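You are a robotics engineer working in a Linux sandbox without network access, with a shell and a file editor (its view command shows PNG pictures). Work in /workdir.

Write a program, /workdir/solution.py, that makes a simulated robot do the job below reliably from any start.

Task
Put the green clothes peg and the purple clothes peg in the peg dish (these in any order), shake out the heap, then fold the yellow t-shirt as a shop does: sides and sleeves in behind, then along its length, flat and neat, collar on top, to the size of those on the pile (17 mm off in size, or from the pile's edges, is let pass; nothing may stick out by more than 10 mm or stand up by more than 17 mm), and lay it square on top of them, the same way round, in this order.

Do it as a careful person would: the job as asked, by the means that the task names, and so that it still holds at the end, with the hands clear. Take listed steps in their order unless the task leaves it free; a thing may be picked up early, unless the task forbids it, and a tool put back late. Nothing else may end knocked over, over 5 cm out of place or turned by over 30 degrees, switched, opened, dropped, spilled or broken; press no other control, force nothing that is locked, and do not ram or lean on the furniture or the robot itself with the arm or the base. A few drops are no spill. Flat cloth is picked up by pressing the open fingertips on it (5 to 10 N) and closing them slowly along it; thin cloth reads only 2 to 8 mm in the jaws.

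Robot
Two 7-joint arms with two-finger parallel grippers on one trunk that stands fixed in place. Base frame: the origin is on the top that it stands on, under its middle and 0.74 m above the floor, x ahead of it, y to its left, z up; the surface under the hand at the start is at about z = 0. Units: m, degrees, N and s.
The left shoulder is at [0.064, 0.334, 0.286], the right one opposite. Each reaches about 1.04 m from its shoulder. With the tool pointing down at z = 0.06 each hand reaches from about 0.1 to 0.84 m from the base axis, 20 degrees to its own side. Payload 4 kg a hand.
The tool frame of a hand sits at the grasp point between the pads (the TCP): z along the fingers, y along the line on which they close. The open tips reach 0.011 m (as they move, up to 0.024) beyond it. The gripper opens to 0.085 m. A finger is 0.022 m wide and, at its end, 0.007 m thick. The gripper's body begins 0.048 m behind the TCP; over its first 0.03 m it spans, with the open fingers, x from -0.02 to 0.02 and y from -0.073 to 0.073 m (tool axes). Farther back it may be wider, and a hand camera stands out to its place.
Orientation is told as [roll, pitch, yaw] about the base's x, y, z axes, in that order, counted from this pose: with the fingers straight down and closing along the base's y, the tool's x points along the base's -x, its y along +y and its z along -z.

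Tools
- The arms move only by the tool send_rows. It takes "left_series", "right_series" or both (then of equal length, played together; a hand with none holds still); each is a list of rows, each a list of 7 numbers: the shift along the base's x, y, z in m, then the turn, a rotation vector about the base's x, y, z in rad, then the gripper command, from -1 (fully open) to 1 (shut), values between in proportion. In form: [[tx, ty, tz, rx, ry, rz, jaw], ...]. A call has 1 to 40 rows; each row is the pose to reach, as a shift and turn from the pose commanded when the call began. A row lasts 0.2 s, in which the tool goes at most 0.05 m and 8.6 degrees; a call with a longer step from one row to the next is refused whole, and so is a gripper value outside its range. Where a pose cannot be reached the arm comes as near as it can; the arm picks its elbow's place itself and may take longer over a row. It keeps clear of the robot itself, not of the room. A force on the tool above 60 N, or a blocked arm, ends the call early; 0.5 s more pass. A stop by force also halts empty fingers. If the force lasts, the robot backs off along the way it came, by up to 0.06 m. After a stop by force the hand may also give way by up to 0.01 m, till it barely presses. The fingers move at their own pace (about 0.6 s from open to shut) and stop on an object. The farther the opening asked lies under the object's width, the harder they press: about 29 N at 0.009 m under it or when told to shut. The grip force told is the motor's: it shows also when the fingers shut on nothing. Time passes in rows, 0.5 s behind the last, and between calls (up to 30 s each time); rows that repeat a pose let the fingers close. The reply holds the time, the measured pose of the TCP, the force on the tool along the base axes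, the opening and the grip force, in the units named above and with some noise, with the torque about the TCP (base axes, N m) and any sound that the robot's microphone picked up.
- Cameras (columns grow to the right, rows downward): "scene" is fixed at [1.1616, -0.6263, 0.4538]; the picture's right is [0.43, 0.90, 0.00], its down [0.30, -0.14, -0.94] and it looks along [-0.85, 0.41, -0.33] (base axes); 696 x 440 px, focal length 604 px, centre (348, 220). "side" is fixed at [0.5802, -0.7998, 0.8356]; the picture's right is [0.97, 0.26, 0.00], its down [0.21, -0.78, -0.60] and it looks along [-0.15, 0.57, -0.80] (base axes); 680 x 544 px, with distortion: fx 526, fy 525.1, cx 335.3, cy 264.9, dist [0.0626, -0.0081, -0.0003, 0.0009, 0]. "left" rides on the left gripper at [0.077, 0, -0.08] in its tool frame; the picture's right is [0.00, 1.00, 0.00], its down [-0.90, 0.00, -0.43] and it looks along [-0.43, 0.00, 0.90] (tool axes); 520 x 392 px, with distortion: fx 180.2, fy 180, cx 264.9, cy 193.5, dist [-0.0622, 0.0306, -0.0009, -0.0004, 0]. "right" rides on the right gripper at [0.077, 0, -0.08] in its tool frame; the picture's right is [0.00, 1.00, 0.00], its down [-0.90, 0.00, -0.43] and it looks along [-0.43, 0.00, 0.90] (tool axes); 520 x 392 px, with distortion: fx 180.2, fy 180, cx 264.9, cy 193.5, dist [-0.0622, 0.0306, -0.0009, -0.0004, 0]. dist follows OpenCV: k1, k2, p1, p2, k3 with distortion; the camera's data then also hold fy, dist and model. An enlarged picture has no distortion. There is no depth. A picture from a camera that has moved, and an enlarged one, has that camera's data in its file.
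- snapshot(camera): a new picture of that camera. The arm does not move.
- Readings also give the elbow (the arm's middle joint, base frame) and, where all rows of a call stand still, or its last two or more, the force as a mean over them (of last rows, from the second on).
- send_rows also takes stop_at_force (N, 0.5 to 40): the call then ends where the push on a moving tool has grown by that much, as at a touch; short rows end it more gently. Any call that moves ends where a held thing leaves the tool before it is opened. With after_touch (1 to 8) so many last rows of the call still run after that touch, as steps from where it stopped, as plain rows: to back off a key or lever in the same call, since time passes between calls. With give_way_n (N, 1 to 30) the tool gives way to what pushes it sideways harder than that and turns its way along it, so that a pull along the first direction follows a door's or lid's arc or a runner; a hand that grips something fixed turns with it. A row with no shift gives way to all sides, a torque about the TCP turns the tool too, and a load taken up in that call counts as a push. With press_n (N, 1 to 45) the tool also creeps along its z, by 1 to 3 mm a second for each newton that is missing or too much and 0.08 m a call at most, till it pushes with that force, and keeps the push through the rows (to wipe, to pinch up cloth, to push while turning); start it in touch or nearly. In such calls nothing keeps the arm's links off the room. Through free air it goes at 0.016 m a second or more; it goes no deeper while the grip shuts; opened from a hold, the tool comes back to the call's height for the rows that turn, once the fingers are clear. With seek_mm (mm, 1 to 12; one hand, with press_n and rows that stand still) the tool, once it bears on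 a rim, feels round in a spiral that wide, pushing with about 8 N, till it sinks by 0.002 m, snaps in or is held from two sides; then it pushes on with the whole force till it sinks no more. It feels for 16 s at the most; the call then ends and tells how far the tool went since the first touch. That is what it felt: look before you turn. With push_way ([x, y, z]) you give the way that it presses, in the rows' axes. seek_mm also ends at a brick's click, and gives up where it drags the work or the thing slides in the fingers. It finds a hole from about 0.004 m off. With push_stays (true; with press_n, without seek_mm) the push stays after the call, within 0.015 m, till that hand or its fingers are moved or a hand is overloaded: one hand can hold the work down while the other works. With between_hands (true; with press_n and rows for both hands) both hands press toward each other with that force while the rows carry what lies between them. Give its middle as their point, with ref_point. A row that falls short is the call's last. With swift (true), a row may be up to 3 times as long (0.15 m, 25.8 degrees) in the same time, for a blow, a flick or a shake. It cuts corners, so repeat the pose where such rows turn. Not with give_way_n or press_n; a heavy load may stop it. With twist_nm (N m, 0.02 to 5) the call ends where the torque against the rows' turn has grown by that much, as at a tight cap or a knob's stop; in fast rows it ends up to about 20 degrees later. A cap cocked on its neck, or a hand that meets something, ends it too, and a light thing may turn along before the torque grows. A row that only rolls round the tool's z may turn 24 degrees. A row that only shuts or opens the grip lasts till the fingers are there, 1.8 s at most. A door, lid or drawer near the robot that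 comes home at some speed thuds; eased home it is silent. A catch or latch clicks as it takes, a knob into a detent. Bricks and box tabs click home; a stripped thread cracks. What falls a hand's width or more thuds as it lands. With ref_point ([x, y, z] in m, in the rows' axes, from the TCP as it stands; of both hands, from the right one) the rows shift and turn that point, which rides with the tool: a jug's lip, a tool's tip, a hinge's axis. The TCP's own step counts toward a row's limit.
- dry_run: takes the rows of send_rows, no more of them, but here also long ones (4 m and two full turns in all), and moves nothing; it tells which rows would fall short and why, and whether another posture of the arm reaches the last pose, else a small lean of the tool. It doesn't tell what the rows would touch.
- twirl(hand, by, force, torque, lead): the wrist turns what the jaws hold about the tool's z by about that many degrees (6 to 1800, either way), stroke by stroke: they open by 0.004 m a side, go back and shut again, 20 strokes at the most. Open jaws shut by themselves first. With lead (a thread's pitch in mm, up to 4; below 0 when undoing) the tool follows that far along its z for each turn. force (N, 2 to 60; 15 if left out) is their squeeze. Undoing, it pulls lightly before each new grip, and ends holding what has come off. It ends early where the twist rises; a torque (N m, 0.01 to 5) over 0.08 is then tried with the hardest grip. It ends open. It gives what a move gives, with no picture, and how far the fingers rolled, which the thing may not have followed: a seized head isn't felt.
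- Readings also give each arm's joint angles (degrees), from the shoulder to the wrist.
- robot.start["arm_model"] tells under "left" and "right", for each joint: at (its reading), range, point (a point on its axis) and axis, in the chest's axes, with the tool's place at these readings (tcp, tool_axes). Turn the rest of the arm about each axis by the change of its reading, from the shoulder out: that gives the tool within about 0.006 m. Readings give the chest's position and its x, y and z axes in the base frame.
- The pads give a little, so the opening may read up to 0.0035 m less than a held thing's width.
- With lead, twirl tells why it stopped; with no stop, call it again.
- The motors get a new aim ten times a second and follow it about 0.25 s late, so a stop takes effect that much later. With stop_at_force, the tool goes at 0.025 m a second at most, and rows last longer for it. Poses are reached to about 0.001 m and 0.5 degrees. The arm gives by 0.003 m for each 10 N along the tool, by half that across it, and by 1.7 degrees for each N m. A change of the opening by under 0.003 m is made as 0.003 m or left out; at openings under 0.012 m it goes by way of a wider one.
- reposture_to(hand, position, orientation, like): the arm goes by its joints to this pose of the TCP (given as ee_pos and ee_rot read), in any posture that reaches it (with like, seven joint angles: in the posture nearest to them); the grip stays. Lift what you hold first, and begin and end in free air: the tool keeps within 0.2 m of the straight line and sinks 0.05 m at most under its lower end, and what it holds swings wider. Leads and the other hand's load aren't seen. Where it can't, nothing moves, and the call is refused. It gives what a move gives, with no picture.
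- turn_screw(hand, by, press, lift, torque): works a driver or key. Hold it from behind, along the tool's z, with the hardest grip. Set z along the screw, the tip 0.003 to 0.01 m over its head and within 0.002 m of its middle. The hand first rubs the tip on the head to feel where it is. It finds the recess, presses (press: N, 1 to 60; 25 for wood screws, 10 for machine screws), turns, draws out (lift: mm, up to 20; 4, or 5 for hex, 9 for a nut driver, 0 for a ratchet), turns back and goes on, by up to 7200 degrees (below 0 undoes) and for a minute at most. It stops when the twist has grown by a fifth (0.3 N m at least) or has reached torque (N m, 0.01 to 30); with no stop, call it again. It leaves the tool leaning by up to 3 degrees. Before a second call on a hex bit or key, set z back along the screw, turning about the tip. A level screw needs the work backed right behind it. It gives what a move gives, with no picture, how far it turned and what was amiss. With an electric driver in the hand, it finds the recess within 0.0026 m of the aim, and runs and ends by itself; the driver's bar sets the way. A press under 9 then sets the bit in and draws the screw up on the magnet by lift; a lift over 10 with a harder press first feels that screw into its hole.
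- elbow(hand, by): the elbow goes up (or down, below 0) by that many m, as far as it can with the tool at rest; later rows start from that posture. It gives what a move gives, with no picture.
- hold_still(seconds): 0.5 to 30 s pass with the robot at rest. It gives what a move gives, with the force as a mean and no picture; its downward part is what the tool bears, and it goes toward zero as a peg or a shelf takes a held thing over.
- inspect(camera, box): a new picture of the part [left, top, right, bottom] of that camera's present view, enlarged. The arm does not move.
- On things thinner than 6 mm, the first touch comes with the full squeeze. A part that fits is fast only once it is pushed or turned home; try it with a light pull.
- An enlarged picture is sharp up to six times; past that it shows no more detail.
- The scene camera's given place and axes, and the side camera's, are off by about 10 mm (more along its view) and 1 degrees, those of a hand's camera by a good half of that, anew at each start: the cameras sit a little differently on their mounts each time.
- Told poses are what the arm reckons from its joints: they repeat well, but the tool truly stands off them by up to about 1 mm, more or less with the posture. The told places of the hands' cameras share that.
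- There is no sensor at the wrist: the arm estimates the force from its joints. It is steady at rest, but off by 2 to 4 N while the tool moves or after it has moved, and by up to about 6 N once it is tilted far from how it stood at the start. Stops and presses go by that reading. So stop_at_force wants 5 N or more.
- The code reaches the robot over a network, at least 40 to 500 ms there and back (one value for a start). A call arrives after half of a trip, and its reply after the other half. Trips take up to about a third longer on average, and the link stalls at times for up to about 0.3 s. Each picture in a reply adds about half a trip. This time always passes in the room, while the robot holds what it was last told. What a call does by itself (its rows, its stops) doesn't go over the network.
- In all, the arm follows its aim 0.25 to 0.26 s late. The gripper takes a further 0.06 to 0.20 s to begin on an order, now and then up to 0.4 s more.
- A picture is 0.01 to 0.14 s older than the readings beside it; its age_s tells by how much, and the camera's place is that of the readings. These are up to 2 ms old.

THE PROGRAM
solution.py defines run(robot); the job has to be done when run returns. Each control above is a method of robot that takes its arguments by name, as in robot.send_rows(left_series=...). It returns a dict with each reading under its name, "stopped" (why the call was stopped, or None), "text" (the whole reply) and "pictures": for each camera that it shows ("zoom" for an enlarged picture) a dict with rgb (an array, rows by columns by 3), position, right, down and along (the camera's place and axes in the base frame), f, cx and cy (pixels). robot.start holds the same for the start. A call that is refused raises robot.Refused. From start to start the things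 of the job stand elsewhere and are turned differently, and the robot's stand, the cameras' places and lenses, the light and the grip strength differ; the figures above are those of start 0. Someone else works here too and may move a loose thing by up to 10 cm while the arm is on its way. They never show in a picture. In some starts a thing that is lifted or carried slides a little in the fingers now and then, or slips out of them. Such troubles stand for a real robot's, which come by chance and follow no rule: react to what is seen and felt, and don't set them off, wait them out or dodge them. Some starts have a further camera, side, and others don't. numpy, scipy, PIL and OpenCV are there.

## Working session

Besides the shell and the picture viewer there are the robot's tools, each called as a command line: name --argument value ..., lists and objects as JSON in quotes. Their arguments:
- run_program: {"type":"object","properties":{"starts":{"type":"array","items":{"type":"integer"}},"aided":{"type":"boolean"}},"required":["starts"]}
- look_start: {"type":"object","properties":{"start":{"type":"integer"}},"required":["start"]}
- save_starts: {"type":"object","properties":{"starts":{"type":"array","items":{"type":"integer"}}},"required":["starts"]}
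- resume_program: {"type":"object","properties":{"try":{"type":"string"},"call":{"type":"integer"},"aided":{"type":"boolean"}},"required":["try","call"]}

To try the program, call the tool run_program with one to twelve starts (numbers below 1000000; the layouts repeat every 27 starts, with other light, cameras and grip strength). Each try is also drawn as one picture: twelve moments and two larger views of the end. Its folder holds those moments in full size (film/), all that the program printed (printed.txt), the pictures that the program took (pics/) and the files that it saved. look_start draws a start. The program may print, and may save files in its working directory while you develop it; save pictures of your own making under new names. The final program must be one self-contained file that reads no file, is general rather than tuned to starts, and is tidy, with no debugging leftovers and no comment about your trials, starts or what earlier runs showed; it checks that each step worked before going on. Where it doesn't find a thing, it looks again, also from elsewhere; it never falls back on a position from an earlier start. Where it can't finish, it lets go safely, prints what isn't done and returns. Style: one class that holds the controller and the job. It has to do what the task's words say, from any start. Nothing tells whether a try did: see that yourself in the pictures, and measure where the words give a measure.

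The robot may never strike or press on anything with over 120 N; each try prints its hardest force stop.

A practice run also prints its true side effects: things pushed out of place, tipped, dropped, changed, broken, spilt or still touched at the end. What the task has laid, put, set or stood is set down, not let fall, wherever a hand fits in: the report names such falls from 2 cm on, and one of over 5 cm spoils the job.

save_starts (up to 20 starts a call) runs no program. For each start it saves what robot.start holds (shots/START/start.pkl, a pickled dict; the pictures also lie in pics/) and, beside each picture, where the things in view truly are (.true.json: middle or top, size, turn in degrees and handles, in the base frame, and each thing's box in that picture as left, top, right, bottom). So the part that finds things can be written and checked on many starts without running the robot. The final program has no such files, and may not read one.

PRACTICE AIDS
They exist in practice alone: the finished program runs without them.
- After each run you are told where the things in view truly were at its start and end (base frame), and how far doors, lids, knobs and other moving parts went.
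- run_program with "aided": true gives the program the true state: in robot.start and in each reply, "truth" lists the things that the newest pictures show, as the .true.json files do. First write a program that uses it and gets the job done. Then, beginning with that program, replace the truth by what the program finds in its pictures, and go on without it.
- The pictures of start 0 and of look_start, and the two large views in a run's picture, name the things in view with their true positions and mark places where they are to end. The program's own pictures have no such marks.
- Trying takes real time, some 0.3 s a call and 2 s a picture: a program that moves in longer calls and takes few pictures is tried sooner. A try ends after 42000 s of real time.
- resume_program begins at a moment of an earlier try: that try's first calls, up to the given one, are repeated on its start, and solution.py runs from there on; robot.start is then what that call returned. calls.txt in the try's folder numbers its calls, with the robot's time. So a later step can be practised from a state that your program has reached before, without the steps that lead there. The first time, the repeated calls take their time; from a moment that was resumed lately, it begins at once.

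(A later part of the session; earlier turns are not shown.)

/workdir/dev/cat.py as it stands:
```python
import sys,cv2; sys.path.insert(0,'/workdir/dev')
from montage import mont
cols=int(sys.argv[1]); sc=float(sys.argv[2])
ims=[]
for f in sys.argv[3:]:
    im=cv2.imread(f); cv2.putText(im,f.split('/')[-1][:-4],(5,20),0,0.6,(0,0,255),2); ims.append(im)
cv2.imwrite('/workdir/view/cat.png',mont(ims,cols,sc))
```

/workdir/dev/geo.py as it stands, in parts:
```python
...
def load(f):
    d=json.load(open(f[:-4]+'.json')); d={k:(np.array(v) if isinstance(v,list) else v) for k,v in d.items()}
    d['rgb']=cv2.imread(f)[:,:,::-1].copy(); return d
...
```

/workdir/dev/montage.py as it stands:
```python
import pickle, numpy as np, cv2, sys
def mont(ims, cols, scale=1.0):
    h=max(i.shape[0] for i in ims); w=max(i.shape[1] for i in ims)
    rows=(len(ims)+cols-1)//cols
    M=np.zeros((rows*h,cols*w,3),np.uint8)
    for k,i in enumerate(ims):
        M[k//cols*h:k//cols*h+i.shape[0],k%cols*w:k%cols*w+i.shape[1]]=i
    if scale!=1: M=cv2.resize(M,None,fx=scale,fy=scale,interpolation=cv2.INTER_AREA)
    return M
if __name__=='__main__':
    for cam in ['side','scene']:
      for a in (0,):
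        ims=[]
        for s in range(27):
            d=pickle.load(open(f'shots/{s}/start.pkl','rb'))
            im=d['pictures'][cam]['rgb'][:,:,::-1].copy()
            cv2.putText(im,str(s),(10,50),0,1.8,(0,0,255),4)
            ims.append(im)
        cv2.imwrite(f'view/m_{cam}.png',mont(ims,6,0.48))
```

View /workdir/view/a.png

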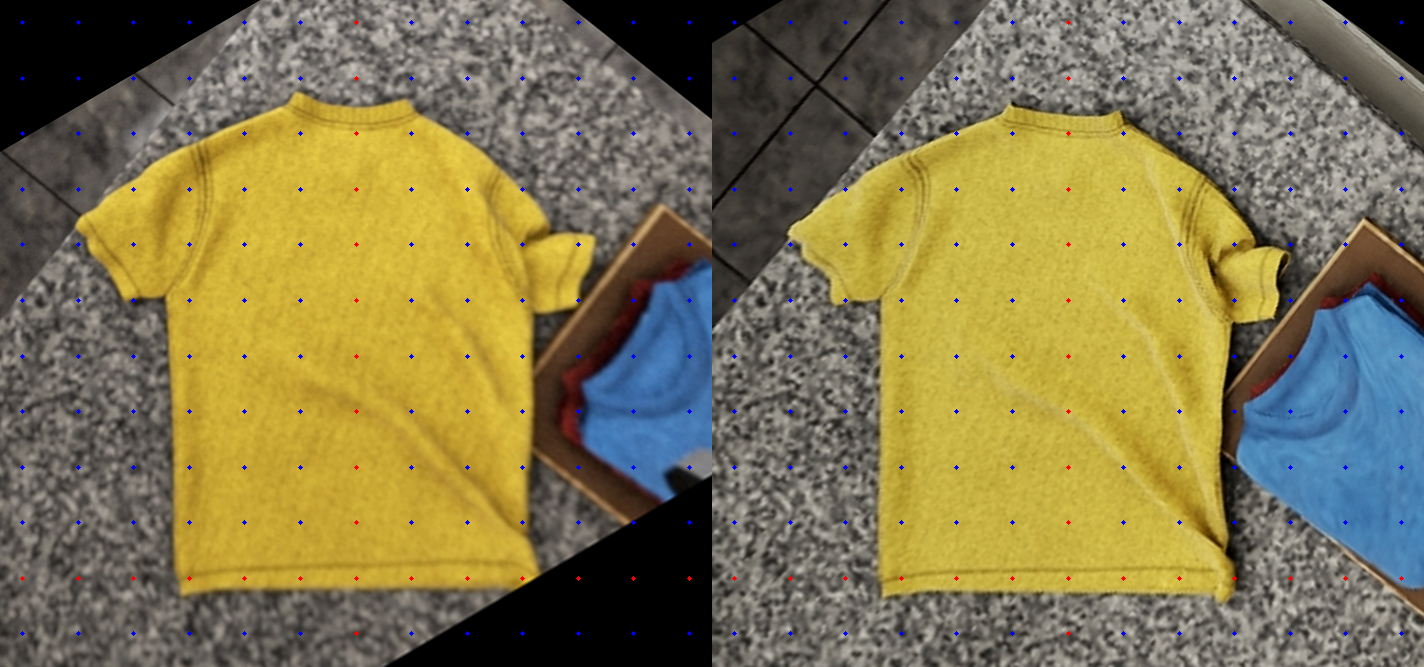

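```bash
cd /workdir; python3 - <<'E'
import pickle,json
s=pickle.load(open('shots/10/start.pkl','rb'))
print([k for k in s])
for h in ('left',):
    m=s['arm_model'][h]
    print(json.dumps(m)[:1500])
print(s['text'][:1500])
import glob
for n in range(40):
    s=pickle.load(open(f'shots/{n}/start.pkl','rb'))
    print(n,list(s['pictures']),[round(x,2) for x in s['pictures']['scene']['position']],s['left_joint angles'],s['right_joint angles'])
E
grep -h "short\|reach" runs/00[56]*/printed.txt | cut -c1-400 | sort | uniq | head
```

```text
['stopped', 'text', 'time', 'left_ee_pos', 'left_ee_rot', 'left_wrist_force', 'left_moment', 'left_finger_gap', 'left_grasp_force', 'left_joint angles', 'left_elbow', 'right_ee_pos', 'right_ee_rot', 'right_wrist_force', 'right_moment', 'right_finger_gap', 'right_grasp_force', 'right_joint angles', 'right_elbow', 'chest position', 'chest axes', 'pictures', 'arm_model']
{"at": [15.1, 9.22, -24.76, 88.32, 3.87, 83.31, 139.99], "range": [[-175.0, 175.0], [-126.0, 126.0], [-175.0, 175.0], [2.0, 145.0], [-175.0, 175.0], [-117.0, 117.0], [-175.0, 175.0]], "point": [[0.06, 0.33, -0.1283], [0.0614, 0.3352, 0.0], [0.0956, 0.3326, 0.2077], [0.1241, 0.3189, 0.4158], [0.2785, 0.1808, 0.3919], [0.359, 0.113, 0.3796], [0.3588, 0.1128, 0.2121]], "axis": [[0.0, 0.0, -1.0], [0.2606, 0.9655, 0.0], [0.1547, -0.0417, 0.9871], [0.6358, 0.7689, -0.0671], [0.7604, -0.6389, -0.1165], [0.6433, 0.7656, -0.0001], [-0.0001, -0.0001, -1.0]], "slides": [false, false, false, false, false, false, false], "tcp": [0.3588, 0.1128, 0.0701], "tool_axes": [[-1.0, 0.0006, 0.0001], [0.0006, 1.0, -0.0001], [-0.0001, -0.0001, -1.0]]}
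time: 0.0
left_ee_pos: [0.359, 0.1126, 0.3558]
left_ee_rot: [0.0, 0.0, -0.1]
left_wrist_force: [0.0, 0.0, 0.0]
left_moment: [0.0, 0.0, 0.0]
left_finger_gap: 0.0853
left_grasp_force: 0.0
left_joint angles: [15.1, 9.2, -24.8, 88.3, 3.9, 83.3, 140.0]
left_elbow: [0.1239, 0.3189, 0.7021]
right_ee_pos: [0.3958, -0.2336, 0.3667]
right_ee_rot: [0.1, -0.1, 0.0]
right_wrist_force: [0.0, 0.0, 0.0]
right_moment: [0.0, 0.0, 0.0]
right_finger_gap: 0.0853
right_grasp_force: 0.1
right_joint angles: [-42.3, 16.7, -76.0, 88.9, 16.2, 86.9, 146.1]
right_elbow: [0.138, -0.415, 0.691]
chest position: [-0.0, 0.0001, 0.2857]
chest axes: [[1.0, -0.0004, 0.0], [0.0004, 1.0, 0.0], [0.0, 0.0, 1.0]]
0 ['scene', 'right', 'left', 'side'] [np.float64(1.16), np.float64(-0.63), np.float64(0.45)] [41.7, 33.6, -2.8, 48.1, 1.6, 98.3, 136.3] [3.4, 7.2, 35.6, 89.2, -4.2, 85.0, -147.6]
1 ['scene', 'right', 'left', 'side'] [np.float64(0.79), np.float64(-0.72), np.float64(0.4)] [18.4, 23.6, -23.4, 71.4, 9.2, 86.7, 139.5] [-37.9, 35.9, -75.6, 93.4, 35.4, 78.7, 137.7]
2 ['scene', 'right', 'left', 'side'] [np.float64(0.99), np.float64(-1.06), np.float64(0.46)] [43.8, 49.7, 8.3, 36.2, -6.4, 94.4, 141.1] [-53.8, 25.4, 28.4, 82.8, -12.2, 74.9, -97.0]
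3 ['scene', 'right', 'left', 'side'] [np.float64(1.27), np.float64(0.27), np.float64(0.33)] [18.1, 13.0, -26.3, 85.0, 5.7, 83.4, 135.5] [-24.7, 33.2, -63.0, 86.3, 29.9, 78.7, 139.6]
4 ['scene', 'right', 'left', 'side'] [np.float64(1.24), np.float64(1.02), np.float64(0.59)] [19.1, 15.8, 51.8, 100.3, -13.1, 70.2, -143.8] [49.5, 25.0, 0.3, 78.1, -0.1, 76.9, 130.7]
5 ['scene', 'right', 'left', 'side'] [np.float64(1.33), np.float64(0.47), np.float64(0.61)] [-1.9, 23.6, 37.7, 77.4, -14.2, 83.7, -141.1] [14.6, 27.3, 48.4, 77.1, -20.2, 84.2, -147.5]
6 ['scene', 'right', 'left', 'side'] [np.float64(1.11), np.float64(0.04), np.float64(0.54)] [13.7, 34.7, -28.2, 59.7, 15.7, 88.8, 142.4] [43.7, 27.4, 69.8, 92.5, -26.2, 78.6, -150.5]
7 ['scene', 'right', 'left', 'side'] [np.float64(1.08), np.float64(0.01), np.float64(0.53)] [2.3, 24.2, -41.4, 82.2, 15.9, 79.6, 135.9] [119.6, -30.5, 73.3, 99.4, 29.2, 90.1, 131.3]
8 ['scene', 'right', 'left', 'side'] [np.float64(1.15), np.float64(0.42), np.float64(0.51)] [9.1, 8.1, 29.3, 100.3, -4.2, 72.8, -158.7] [52.1, 27.0, 1.1, 73.5, -0.5, 79.4, 128.9]
9 ['scene', 'right', 'left', 'side'] [np.float64(0.74), np.float64(-0.68), np.float64(0.53)] [19.8, 22.2, -19.5, 72.0, 7.3, 87.0, 141.7] [-46.7, 38.9, -88.6, 93.2, 39.0, 86.6, 135.7]
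10 ['scene', 'right', 'left', 'side'] [np.float64(1.26), np.float64(-0.13), np.float64(0.43)] [15.1, 9.2, -24.8, 88.3, 3.9, 83.3, 140.0] [-42.3, 16.7, -76.0, 88.9, 16.2, 86.9, 146.1]
11 ['scene', 'right', 'left', 'side'] [np.float64(1.19), np.float64(-0.05), np.float64(0.51)] [20.4, 22.4, -19.1, 70.0, 7.2, 88.8, 141.7] [-38.4, 18.8, -75.7, 87.3, 18.2, 87.9, 142.7]
12 ['scene', 'right', 'left', 'side'] [np.float64(0.8), np.float64(-0.7), np.float64(0.54)] [-5.0, 19.1, -41.6, 87.8, 12.9, 78.1, 142.5] [-32.7, 33.6, -70.1, 89.6, 31.9, 79.4, 139.6]
13 ['scene', 'right', 'left', 'side'] [np.float64(1.47), np.float64(-0.44), np.float64(0.6)] [-2.0, 19.6, -37.8, 89.9, 12.3, 75.0, 142.4] [-52.2, 24.1, -2.1, 83.6, 1.0, 72.4, -130.0]
14 ['scene', 'right', 'left', 'side'] [np.float64(1.17), np.float64(0.71), np.float64(0.57)] [17.2, 16.0, 47.6, 95.2, -12.3, 74.2, -147.4] [103.1, -37.1, 73.4, 92.5, 35.7, 97.8, 151.9]
15 ['scene', 'right', 'left', 'side'] [np.float64(-0.43), np.float64(-0.66), np.float64(0.38)] [39.1, 34.7, -10.0, 46.9, 5.9, 98.8, 133.6] [-51.7, 25.0, 31.9, 79.5, -13.1, 79.2, -96.3]
16 ['scene', 'right', 'left', 'side'] [np.float64(0.99), np.float64(-0.9), np.float64(0.34)] [32.8, 41.7, -6.6, 45.5, 4.4, 92.9, 142.5] [-84.8, 4.6, 5.6, 92.5, -0.5, 82.9, -89.6]
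17 ['scene', 'right', 'left', 'side'] [np.float64(1.27), np.float64(0.24), np.float64(0.43)] [12.2, 24.3, -30.0, 80.2, 12.1, 78.6, 137.6] [40.6, 28.3, 66.4, 92.1, -26.4, 77.1, -150.8]
18 ['scene', 'right', 'left', 'side'] [np.float64(1.25), np.float64(-0.23), np.float64(0.36)] [-10.5, 19.9, -49.6, 85.1, 15.2, 82.0, 140.5] [-51.3, 41.0, -92.9, 96.7, 41.0, 86.7, 134.7]
19 ['scene', 'right', 'left', 'side'] [np.float64(-0.96), np.float64(-0.27), np.float64(0.46)] [38.7, 45.6, 1.0, 39.2, -0.7, 95.2, 142.0] [-84.0, 23.5, 8.4, 82.4, -3.5, 74.4, -87.3]
20 ['scene', 'right', 'left', 'side'] [np.float64(-0.26), np.float64(-0.93), np.float64(0.49)] [28.1, 42.2, -17.4, 48.2, 11.6, 91.0, 139.0] [26.0, 18.9, 60.7, 98.5, -17.2, 72.7, -141.4]
21 ['scene', 'right', 'left', 'side'] [np.float64(1.11), np.float64(-0.17), np.float64(0.45)] [5.8, 29.6, -50.7, 67.1, 22.5, 92.8, 128.7] [121.2, -30.3, 74.7, 98.9, 29.1, 89.9, 131.2]
22 ['scene', 'right', 'left', 'side'] [np.float64(1.26), np.float64(-0.28), np.float64(0.42)] [-4.5, 23.2, -44.9, 89.9, 17.0, 73.8, 137.2] [-38.2, 35.1, -75.3, 93.0, 34.5, 79.1, 138.5]
23 ['scene', 'right', 'left', 'side'] [np.float64(1.04), np.float64(-0.48), np.float64(0.32)] [8.8, 18.2, -25.1, 85.3, 7.8, 78.2, 145.7] [-28.6, 28.7, -63.4, 83.0, 25.7, 83.8, 145.3]
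24 ['scene', 'right', 'left', 'side'] [np.float64(0.82), np.float64(-0.78), np.float64(0.47)] [9.9, 11.6, 36.4, 89.8, -6.9, 80.8, -153.0] [17.0, 30.2, 51.8, 84.0, -23.9, 77.3, -143.9]
25 ['scene', 'right', 'left', 'side'] [np.float64(1.19), np.float64(-0.12), np.float64(0.44)] [9.2, 17.7, -25.4, 79.8, 7.5, 84.1, 145.8] [-38.5, 19.1, -75.2, 89.6, 18.3, 85.5, 142.3]
26 ['scene', 'right', 'left', 'side'] [np.float64(1.07), np.float64(0.13), np.float64(0.41)] [6.9, 18.9, -29.7, 80.0, 9.2, 83.4, 143.5] [112.0, -32.2, 66.5, 102.1, 29.2, 91.7, 131.8]
27 ['scene', 'right', 'left', 'side'] [np.float64(1.11), np.float64(-0.77), np.float64(0.54)] [34.2, 43.1, -6.0, 45.3, 4.1, 91.7, 141.6] [-60.5, 24.6, 17.0, 82.5, -7.3, 73.9, -101.9]
28 ['scene', 'right', 'left', 'side'] [np.float64(0.83), np.float64(-1.05), np.float64(0.59)] [5.9, 23.7, -34.2, 87.3, 13.7, 73.2, 138.2] [-47.8, 35.8, -88.1, 90.0, 35.8, 88.8, 139.3]
29 ['scene', 'right', 'left', 'side'] [np.float64(0.51), np.float64(-1.31), np.float64(0.34)] [41.5, 48.6, 3.8, 34.3, -2.8, 97.1, 140.7] [-53.8, 25.1, 28.3, 81.9, -12.0, 75.9, -97.2]
30 ['scene', 'right', 'left', 'side'] [np.float64(1.22), np.float64(-0.37), np.float64(0.42)] [15.1, 24.5, -24.8, 84.5, 10.5, 73.3, 139.2] [-34.7, 34.0, -78.8, 80.5, 33.2, 91.6, 139.2]
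31 ['scene', 'right', 'left', 'side'] [np.float64(0.84), np.float64(0.93), np.float64(0.54)] [-7.9, 3.6, 22.3, 91.8, -1.3, 84.8, -149.6] [49.5, 22.6, 1.8, 69.7, -0.7, 87.7, 132.2]
32 ['scene', 'right', 'left', 'side'] [np.float64(1.27), np.float64(-0.34), np.float64(0.6)] [-26.8, 25.1, 20.5, 73.2, -8.6, 83.2, -133.5] [17.2, 28.3, 54.5, 74.7, -22.7, 88.0, -145.5]
33 ['scene', 'right', 'left', 'side'] [np.float64(0.08), np.float64(-0.83), np.float64(0.34)] [21.9, 10.5, -18.6, 88.1, 3.4, 81.9, 139.3] [-38.6, 31.3, -77.5, 83.0, 30.5, 89.6, 142.9]
34 ['scene', 'right', 'left', 'side'] [np.float64(0.98), np.float64(0.37), np.float64(0.54)] [18.5, 23.0, -21.2, 77.2, 8.3, 81.3, 140.7] [-42.6, 37.2, -84.6, 90.2, 37.1, 86.6, 136.7]
35 ['scene', 'right', 'left', 'side'] [np.float64(0.7), np.float64(1.13), np.float64(0.51)] [-10.4, 18.4, 29.8, 89.1, -9.4, 75.0, -138.5] [52.7, 26.4, 2.0, 67.2, -0.9, 86.3, 129.2]
36 ['scene', 'right', 'left', 'side'] [np.float64(0.12), np.float64(-0.78), np.float64(0.36)] [18.7, 22.4, -20.4, 75.4, 7.7, 83.5, 141.4] [-48.2, 34.9, -87.8, 89.2, 34.9, 89.4, 140.4]
37 ['scene', 'right', 'left', 'side'] [np.float64(1.4), np.float64(0.6), np.float64(0.62)] [4.2, 21.4, -35.5, 83.1, 12.5, 79.4, 140.0] [-43.7, 34.7, -84.2, 87.9, 34.6, 88.4, 139.6]
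38 ['scene', 'right', 'left', 'side'] [np.float64(0.69), np.float64(-0.8), np.float64(0.38)] [24.0, 10.8, -16.6, 88.6, 3.1, 81.0, 139.3] [-48.3, 41.7, -90.5, 97.2, 42.0, 84.9, 133.2]
39 ['scene', 'right', 'left', 'side'] [np.float64(0.87), np.float64(-0.7), np.float64(0.44)] [-8.4, 21.4, -49.7, 83.5, 16.1, 82.5, 138.4] [-34.6, 30.8, -74.0, 80.5, 29.5, 90.1, 143.0]
  off by left 0.073 ['left_joint angles: [-54.2, -48.1, -116.5, 133.7, -24.5, 33.9, -176.4]', "left hand out of reach, approached as far as the arm can: row 15 (row 15: the arm would meet the robot's body; short by 0.015 m and 0.0 degrees)", 'right_joint angles: [29.6, 31.2, -9.9, 141.3, -11.9, -18.5, -74.5]']
  off by left 0.077 ['left_joint angles: [-54.3, -48.6, -115.0, 133.1, -25.0, 35.0, -175.0]', "left hand out of reach, approached as far as the arm can: row 15 (row 15: the arm would meet the robot's body; short by 0.019 m and 0.0 degrees)", 'right_joint angles: [45.4, 30.3, 10.3, 142.1, 18.6, -19.5, -106.9]']
  off by left 0.09 ['left_joint angles: [-55.1, -47.3, -113.9, 132.7, -22.2, 35.3, -175.5]', "left hand out of reach, approached as far as the arm can: row 15 (row 15: the arm would meet the robot's body; short by 0.031 m and 0.0 degrees)", 'right_joint angles: [41.0, 30.3, 1.7, 141.2, 3.2, -17.4, -92.5]']
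  off by left 0.093 ['left_joint angles: [-56.4, -45.9, -115.0, 132.9, -20.5, 34.2, -176.0]', "left hand out of reach, approached as far as the arm can: row 15 (row 15: the arm would meet the robot's body; short by 0.034 m and 0.0 degrees)", 'right_joint angles: [40.9, 30.5, 1.6, 141.7, 2.6, -18.4, -92.5]']
  off by right 0.056 ['left_joint angles: [-54.2, -48.1, -116.5, 133.7, -24.5, 33.9, -176.4]', "left hand out of reach, approached as far as the arm can: row 15 (row 15: the arm would meet the robot's body; short by 0.015 m and 0.0 degrees)", 'right_joint angles: [29.6, 31.2, -9.9, 141.3, -11.9, -18.5, -74.5]']
  off by right 0.058 ['left_joint angles: [-54.3, -48.6, -115.0, 133.1, -25.0, 35.0, -175.0]', "left hand out of reach, approached as far as the arm can: row 15 (row 15: the arm would meet the robot's body; short by 0.019 m and 0.0 degrees)", 'right_joint angles: [45.4, 30.3, 10.3, 142.1, 18.6, -19.5, -106.9]']
  off by right 0.058 ['left_joint angles: [-56.4, -45.9, -115.0, 132.9, -20.5, 34.2, -176.0]', "left hand out of reach, approached as far as the arm can: row 15 (row 15: the arm would meet the robot's body; short by 0.034 m and 0.0 degrees)", 'right_joint angles: [40.9, 30.5, 1.6, 141.7, 2.6, -18.4, -92.5]']
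  off by right 0.059 ['left_joint angles: [-55.1, -47.3, -113.9, 132.7, -22.2, 35.3, -175.5]', "left hand out of reach, approached as far as the arm can: row 15 (row 15: the arm would meet the robot's body; short by 0.031 m and 0.0 degrees)", 'right_joint angles: [41.0, 30.3, 1.7, 141.2, 3.2, -17.4, -92.5]']
```

```bash
cd /workdir; python3 dev/cat.py 2 1.3 runs/006_start91/pics/021_side.png runs/006_start91/pics/032_side.png runs/006_start91/film/10_71s.png runs/006_start91/film/03_31s.png
```

```text
(no output)
```

View /workdir/view/cat.png

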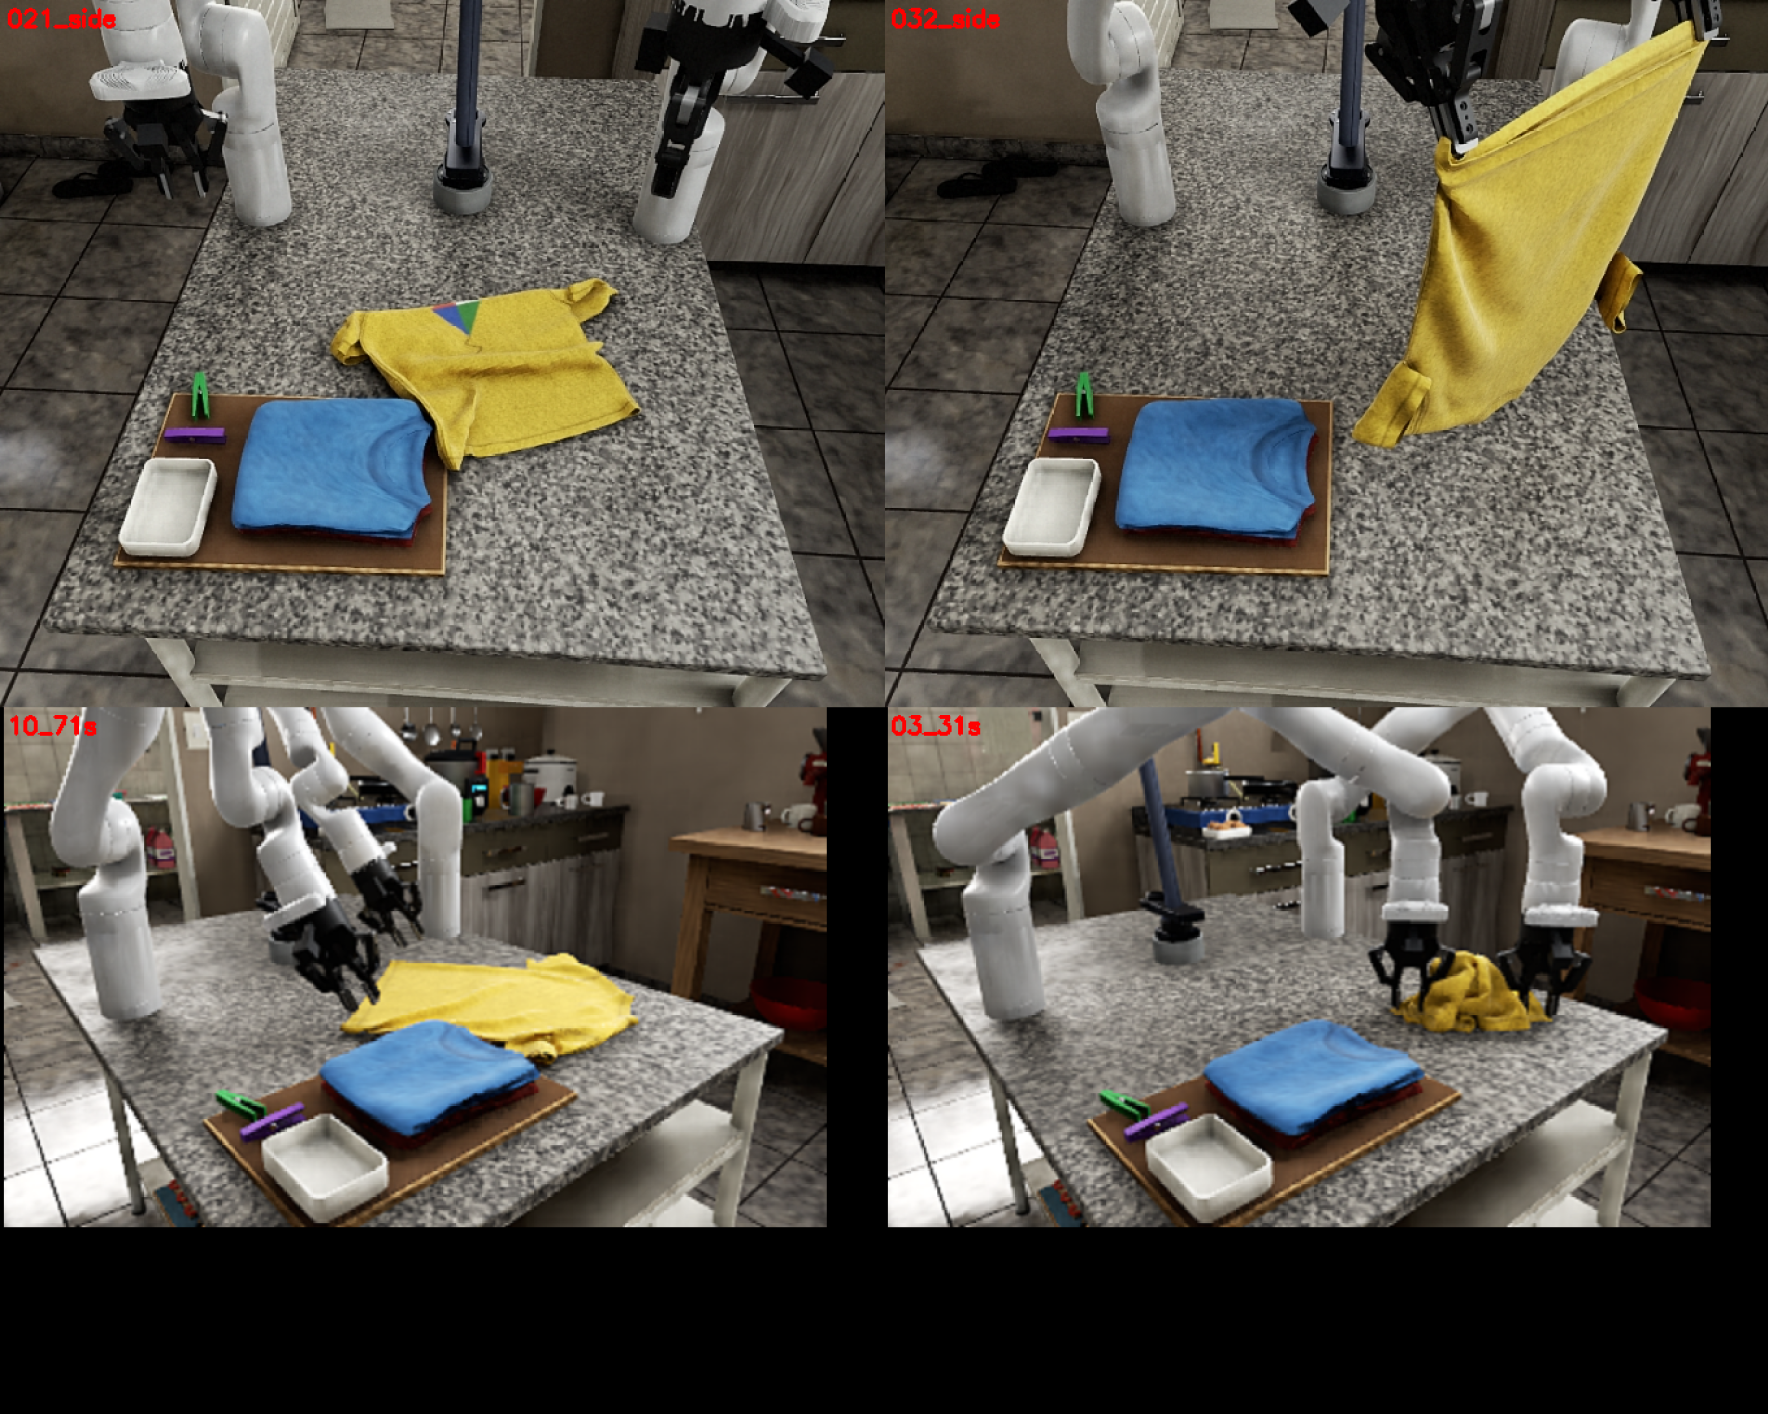

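```bash
cd /workdir; cat > dev/truths.py <<'E'
import json,glob,numpy as np
def things(n):
    T={}
    for f in sorted(glob.glob(f'/workdir/shots/{n}/pics/000_*.true.json')):
        for t in json.load(open(f))['things']:
            if 'centre' in t: T[t['name']]=t
    return T
if __name__=='__main__':
  for n in range(27):
    T=things(n); b=T['folded blue t-shirt']; y=T['yellow t-shirt']; c=np.array(b['centre'][:2]); a=np.radians(b['yaw']+90); f=np.array([np.cos(a),np.sin(a)]); r=np.array([f[1],-f[0]])
    L=np.array([.06,.33]); d=lambda p:np.linalg.norm(p-L)
    oc=np.array(y['own_corners'])[:,:2]; u=oc[2]-oc[3]
    print(n,c,b['yaw'],'board',T['laundry board']['yaw'],'| foldend L near/far %.2f %.2f  collarend %.2f %.2f'%(d(c-f*.1-r*.07),d(c-f*.1+r*.07),d(c+f*.1-r*.07),d(c+f*.1+r*.07)),'| heap',y['centre'][:2],'C-D %.0f'%np.degrees(np.arctan2(u[1],u[0])),'dish',T['peg dish']['centre'][:2])
E
python3 dev/truths.py
```

```text
0 [ 0.482 -0.457] -51.0 board -51.0 | foldend L near/far 0.85 0.98  collarend 0.81 0.95 | heap [0.709, -0.103] C-D -11 dish [0.375, -0.613]
1 [ 0.497 -0.144] 1.0 board 0.0 | foldend L near/far 0.68 0.77  collarend 0.52 0.63 | heap [0.504, 0.26] C-D 10 dish [0.552, -0.325]
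2 [ 0.47 -0.56] -41.0 board -41.0 | foldend L near/far 0.96 1.09  collarend 0.88 1.01 | heap [0.688, -0.235] C-D -26 dish [0.391, -0.733]
3 [ 0.53  -0.116] 22.0 board 22.0 | foldend L near/far 0.72 0.77  collarend 0.53 0.60 | heap [0.557, 0.213] C-D 51 dish [0.648, -0.265]
4 [0.494 0.378] 45.0 board 44.0 | foldend L near/far 0.46 0.55  collarend 0.32 0.45 | heap [0.213, 0.629] C-D 61 dish [0.662, 0.253]Traceback (most recent call last):
  File "/workdir/dev/truths.py", line 13, in <module>
    print(n,c,b['yaw'],'board',T['laundry board']['yaw'],'| foldend L near/far %.2f %.2f  collarend %.2f %.2f'%(d(c-f*.1-r*.07),d(c-f*.1+r*.07),d(c+f*.1-r*.07),d(c+f*.1+r*.07)),'| heap',y['centre'][:2],'C-D %.0f'%np.degrees(np.arctan2(u[1],u[0])),'dish',T['peg dish']['centre'][:2])
                               ~^^^^^^^^^^^^^^^^^
KeyError: 'laundry board'
```

```bash
cd /workdir; sed -i "s/'board',T\['laundry board'\]\['yaw'\],//; s/T\['peg dish'\]\['centre'\]\[:2\]/T.get('peg dish',{'centre':[0,0]})['centre'][:2]/" dev/truths.py; sed -i "s/for f in sorted(glob.glob(f'\/workdir\/shots\/{n}\/pics\/000_\*.true.json')):/for f in sorted(glob.glob(f'\/workdir\/shots\/{n+27}\/pics\/000_*.true.json'))+sorted(glob.glob(f'\/workdir\/shots\/{n}\/pics\/000_*.true.json')):/" dev/truths.py; python3 dev/truths.py; python3 - <<'E'
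import sys; sys.path.insert(0,'/workdir/dev')
from truths import things
for n in range(27,40):
    T=things(n); print(n-27,T.get('folded blue t-shirt',{}).get('centre'),T.get('yellow t-shirt',{}).get('centre'))
E
```

```text
0 [ 0.482 -0.457] -51.0 | foldend L near/far 0.85 0.98  collarend 0.81 0.95 | heap [0.709, -0.103] C-D -11 dish [0.375, -0.613]
1 [ 0.497 -0.144] 1.0 | foldend L near/far 0.68 0.77  collarend 0.52 0.63 | heap [0.504, 0.26] C-D 10 dish [0.552, -0.325]
2 [ 0.47 -0.56] -41.0 | foldend L near/far 0.96 1.09  collarend 0.88 1.01 | heap [0.688, -0.235] C-D -26 dish [0.391, -0.733]
3 [ 0.53  -0.116] 22.0 | foldend L near/far 0.72 0.77  collarend 0.53 0.60 | heap [0.557, 0.213] C-D 51 dish [0.648, -0.265]
4 [0.494 0.378] 45.0 | foldend L near/far 0.46 0.55  collarend 0.32 0.45 | heap [0.213, 0.629] C-D 61 dish [0.662, 0.253]
5 [0.626 0.308] 42.0 | foldend L near/far 0.60 0.69  collarend 0.45 0.56 | heap [0.25, 0.512] C-D 75 dish [0, 0]
6 [ 0.437 -0.136] 2.0 | foldend L near/far 0.65 0.72  collarend 0.48 0.57 | heap [0.431, 0.216] C-D 30 dish [0.473, -0.343]
7 [ 0.417 -0.137] -4.0 | foldend L near/far 0.63 0.71  collarend 0.47 0.57 | heap [0.302, 0.253] C-D 22 dish [0.458, -0.322]
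8 [0.573 0.479] 37.0 | foldend L near/far 0.52 0.64  collarend 0.44 0.58 | heap [0.251, 0.692] C-D 88 dish [0.727, 0.353]
9 [ 0.488 -0.119] 2.0 | foldend L near/far 0.66 0.74  collarend 0.50 0.60 | heap [0.475, 0.26] C-D 13 dish [0.546, -0.3]
10 [ 0.583 -0.127] 2.0 | foldend L near/far 0.72 0.81  collarend 0.58 0.69 | heap [0.54, 0.216] C-D 44 dish [0.642, -0.307]
11 [ 0.52  -0.151] -4.0 | foldend L near/far 0.69 0.79  collarend 0.55 0.66 | heap [0.402, 0.225] C-D 42 dish [0.56, -0.336]
12 [ 0.565 -0.136] -1.0 | foldend L near/far 0.71 0.81  collarend 0.57 0.68 | heap [0.565, 0.242] C-D 51 dish [0.604, -0.328]
0 None [0.709, -0.103, 0.032]
1 [0.497, -0.144, 0.043] [0.504, 0.26, 0.032]
2 [0.47, -0.56, 0.043] [0.688, -0.235, 0.032]
3 [0.53, -0.116, 0.043] [0.557, 0.213, 0.032]
4 [0.494, 0.378, 0.043] [0.213, 0.629, 0.032]
5 None [0.25, 0.512, 0.032]
6 [0.437, -0.136, 0.043] [0.431, 0.216, 0.032]
7 [0.417, -0.137, 0.043] [0.302, 0.253, 0.032]
8 [0.573, 0.479, 0.043] [0.251, 0.692, 0.032]
9 [0.488, -0.119, 0.043] [0.475, 0.26, 0.032]
10 [0.583, -0.127, 0.043] [0.54, 0.216, 0.032]
11 [0.52, -0.151, 0.043] [0.402, 0.225, 0.032]
12 [0.565, -0.136, 0.043] [0.565, 0.242, 0.032]Traceback (most recent call last):
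  File "/workdir/dev/truths.py", line 10, in <module>
    T=things(n); b=T['folded blue t-shirt']; y=T['yellow t-shirt']; c=np.array(b['centre'][:2]); a=np.radians(b['yaw']+90); f=np.array([np.cos(a),np.sin(a)]); r=np.array([f[1],-f[0]])
                   ~^^^^^^^^^^^^^^^^^^^^^^^
KeyError: 'folded blue t-shirt'
```

```bash
cd /workdir; cat > dev/truths.py <<'E'
import json,glob,numpy as np
def things(n):
    T={}
    for m in (n%27,n%27+27):
      for f in sorted(glob.glob(f'/workdir/shots/{m}/pics/000_*.true.json')):
        for t in json.load(open(f))['things']:
            if 'centre' in t: T[t['name']]=t
    return T
if __name__=='__main__':
  for n in range(27):
    T=things(n); b=T.get('folded blue t-shirt') or T.get('folded red t-shirt') or T.get('laundry board')
    if not b: print(n,list(T)); continue
    y=T.get('yellow t-shirt'); c=np.array(b['centre'][:2]); a=np.radians(b['yaw']+90); f=np.array([np.cos(a),np.sin(a)]); r=np.array([f[1],-f[0]])
    L=np.array([.06,.33]); d=lambda p:np.linalg.norm(p-L)
    oc=np.array(y['own_corners'])[:,:2]; u=oc[2]-oc[3]
    if n>12: print(n,b['name'][:11],c,b['yaw'],'| foldend L near/far %.2f %.2f  collarend %.2f %.2f'%(d(c-f*.1-r*.07),d(c-f*.1+r*.07),d(c+f*.1-r*.07),d(c+f*.1+r*.07)),'| heap',y['centre'][:2],'C-D %.0f'%np.degrees(np.arctan2(u[1],u[0])),'dish',T.get('peg dish',{'centre':[0,0]})['centre'][:2])
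E
python3 dev/truths.py
```

```text
13 ['green clothes peg', 'purple clothes peg', 'yellow t-shirt']
14 folded blue [0.612 0.286] 54.0 | foldend L near/far 0.61 0.68  collarend 0.43 0.52 | heap [0.317, 0.525] C-D 99 dish [0, 0]
15 folded blue [ 0.461 -0.53 ] -46.0 | foldend L near/far 0.92 1.05  collarend 0.85 0.99 | heap [0.71, -0.236] C-D -20 dish [0.366, -0.694]
16 ['green clothes peg', 'purple clothes peg', 'yellow t-shirt', 'peg dish']
17 folded blue [ 0.596 -0.128] 4.0 | foldend L near/far 0.74 0.83  collarend 0.59 0.70 | heap [0.577, 0.26] C-D 32 dish [0.661, -0.307]
18 folded blue [ 0.57  -0.136] 0.0 | foldend L near/far 0.72 0.81  collarend 0.57 0.69 | heap [0.516, 0.234] C-D 36 dish [0.622, -0.319]
19 folded blue [ 0.302 -0.55 ] -55.0 | foldend L near/far 0.89 1.01  collarend 0.82 0.95 | heap [0.577, -0.284] C-D 3 dish [0.184, -0.698]
20 folded blue [ 0.275 -0.525] -35.0 | foldend L near/far 0.90 1.00  collarend 0.76 0.88 | heap [0.544, -0.288] C-D -16 dish [0.212, -0.704]
21 folded blue [ 0.391 -0.127] 9.0 | foldend L near/far 0.63 0.69  collarend 0.44 0.52 | heap [0.296, 0.229] C-D 39 dish [0.471, -0.299]
22 folded blue [ 0.607 -0.145] -1.0 | foldend L near/far 0.75 0.84  collarend 0.61 0.72 | heap [0.541, 0.247] C-D 16 dish [0.656, -0.328]
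23 folded blue [ 0.476 -0.126] 0.0 | foldend L near/far 0.65 0.74  collarend 0.50 0.60 | heap [0.428, 0.243] C-D 25 dish [0.53, -0.307]
24 folded blue [0.637 0.311] 45.0 | foldend L near/far 0.61 0.70  collarend 0.46 0.56 | heap [0.313, 0.542] C-D 70 dish [0, 0]
25 folded blue [ 0.5   -0.152] -5.0 | foldend L near/far 0.68 0.77  collarend 0.53 0.65 | heap [0.438, 0.216] C-D 29 dish [0.537, -0.338]
26 folded blue [ 0.402 -0.127] -10.0 | foldend L near/far 0.60 0.69  collarend 0.45 0.57 | heap [0.297, 0.238] C-D 39 dish [0.422, -0.315]
```

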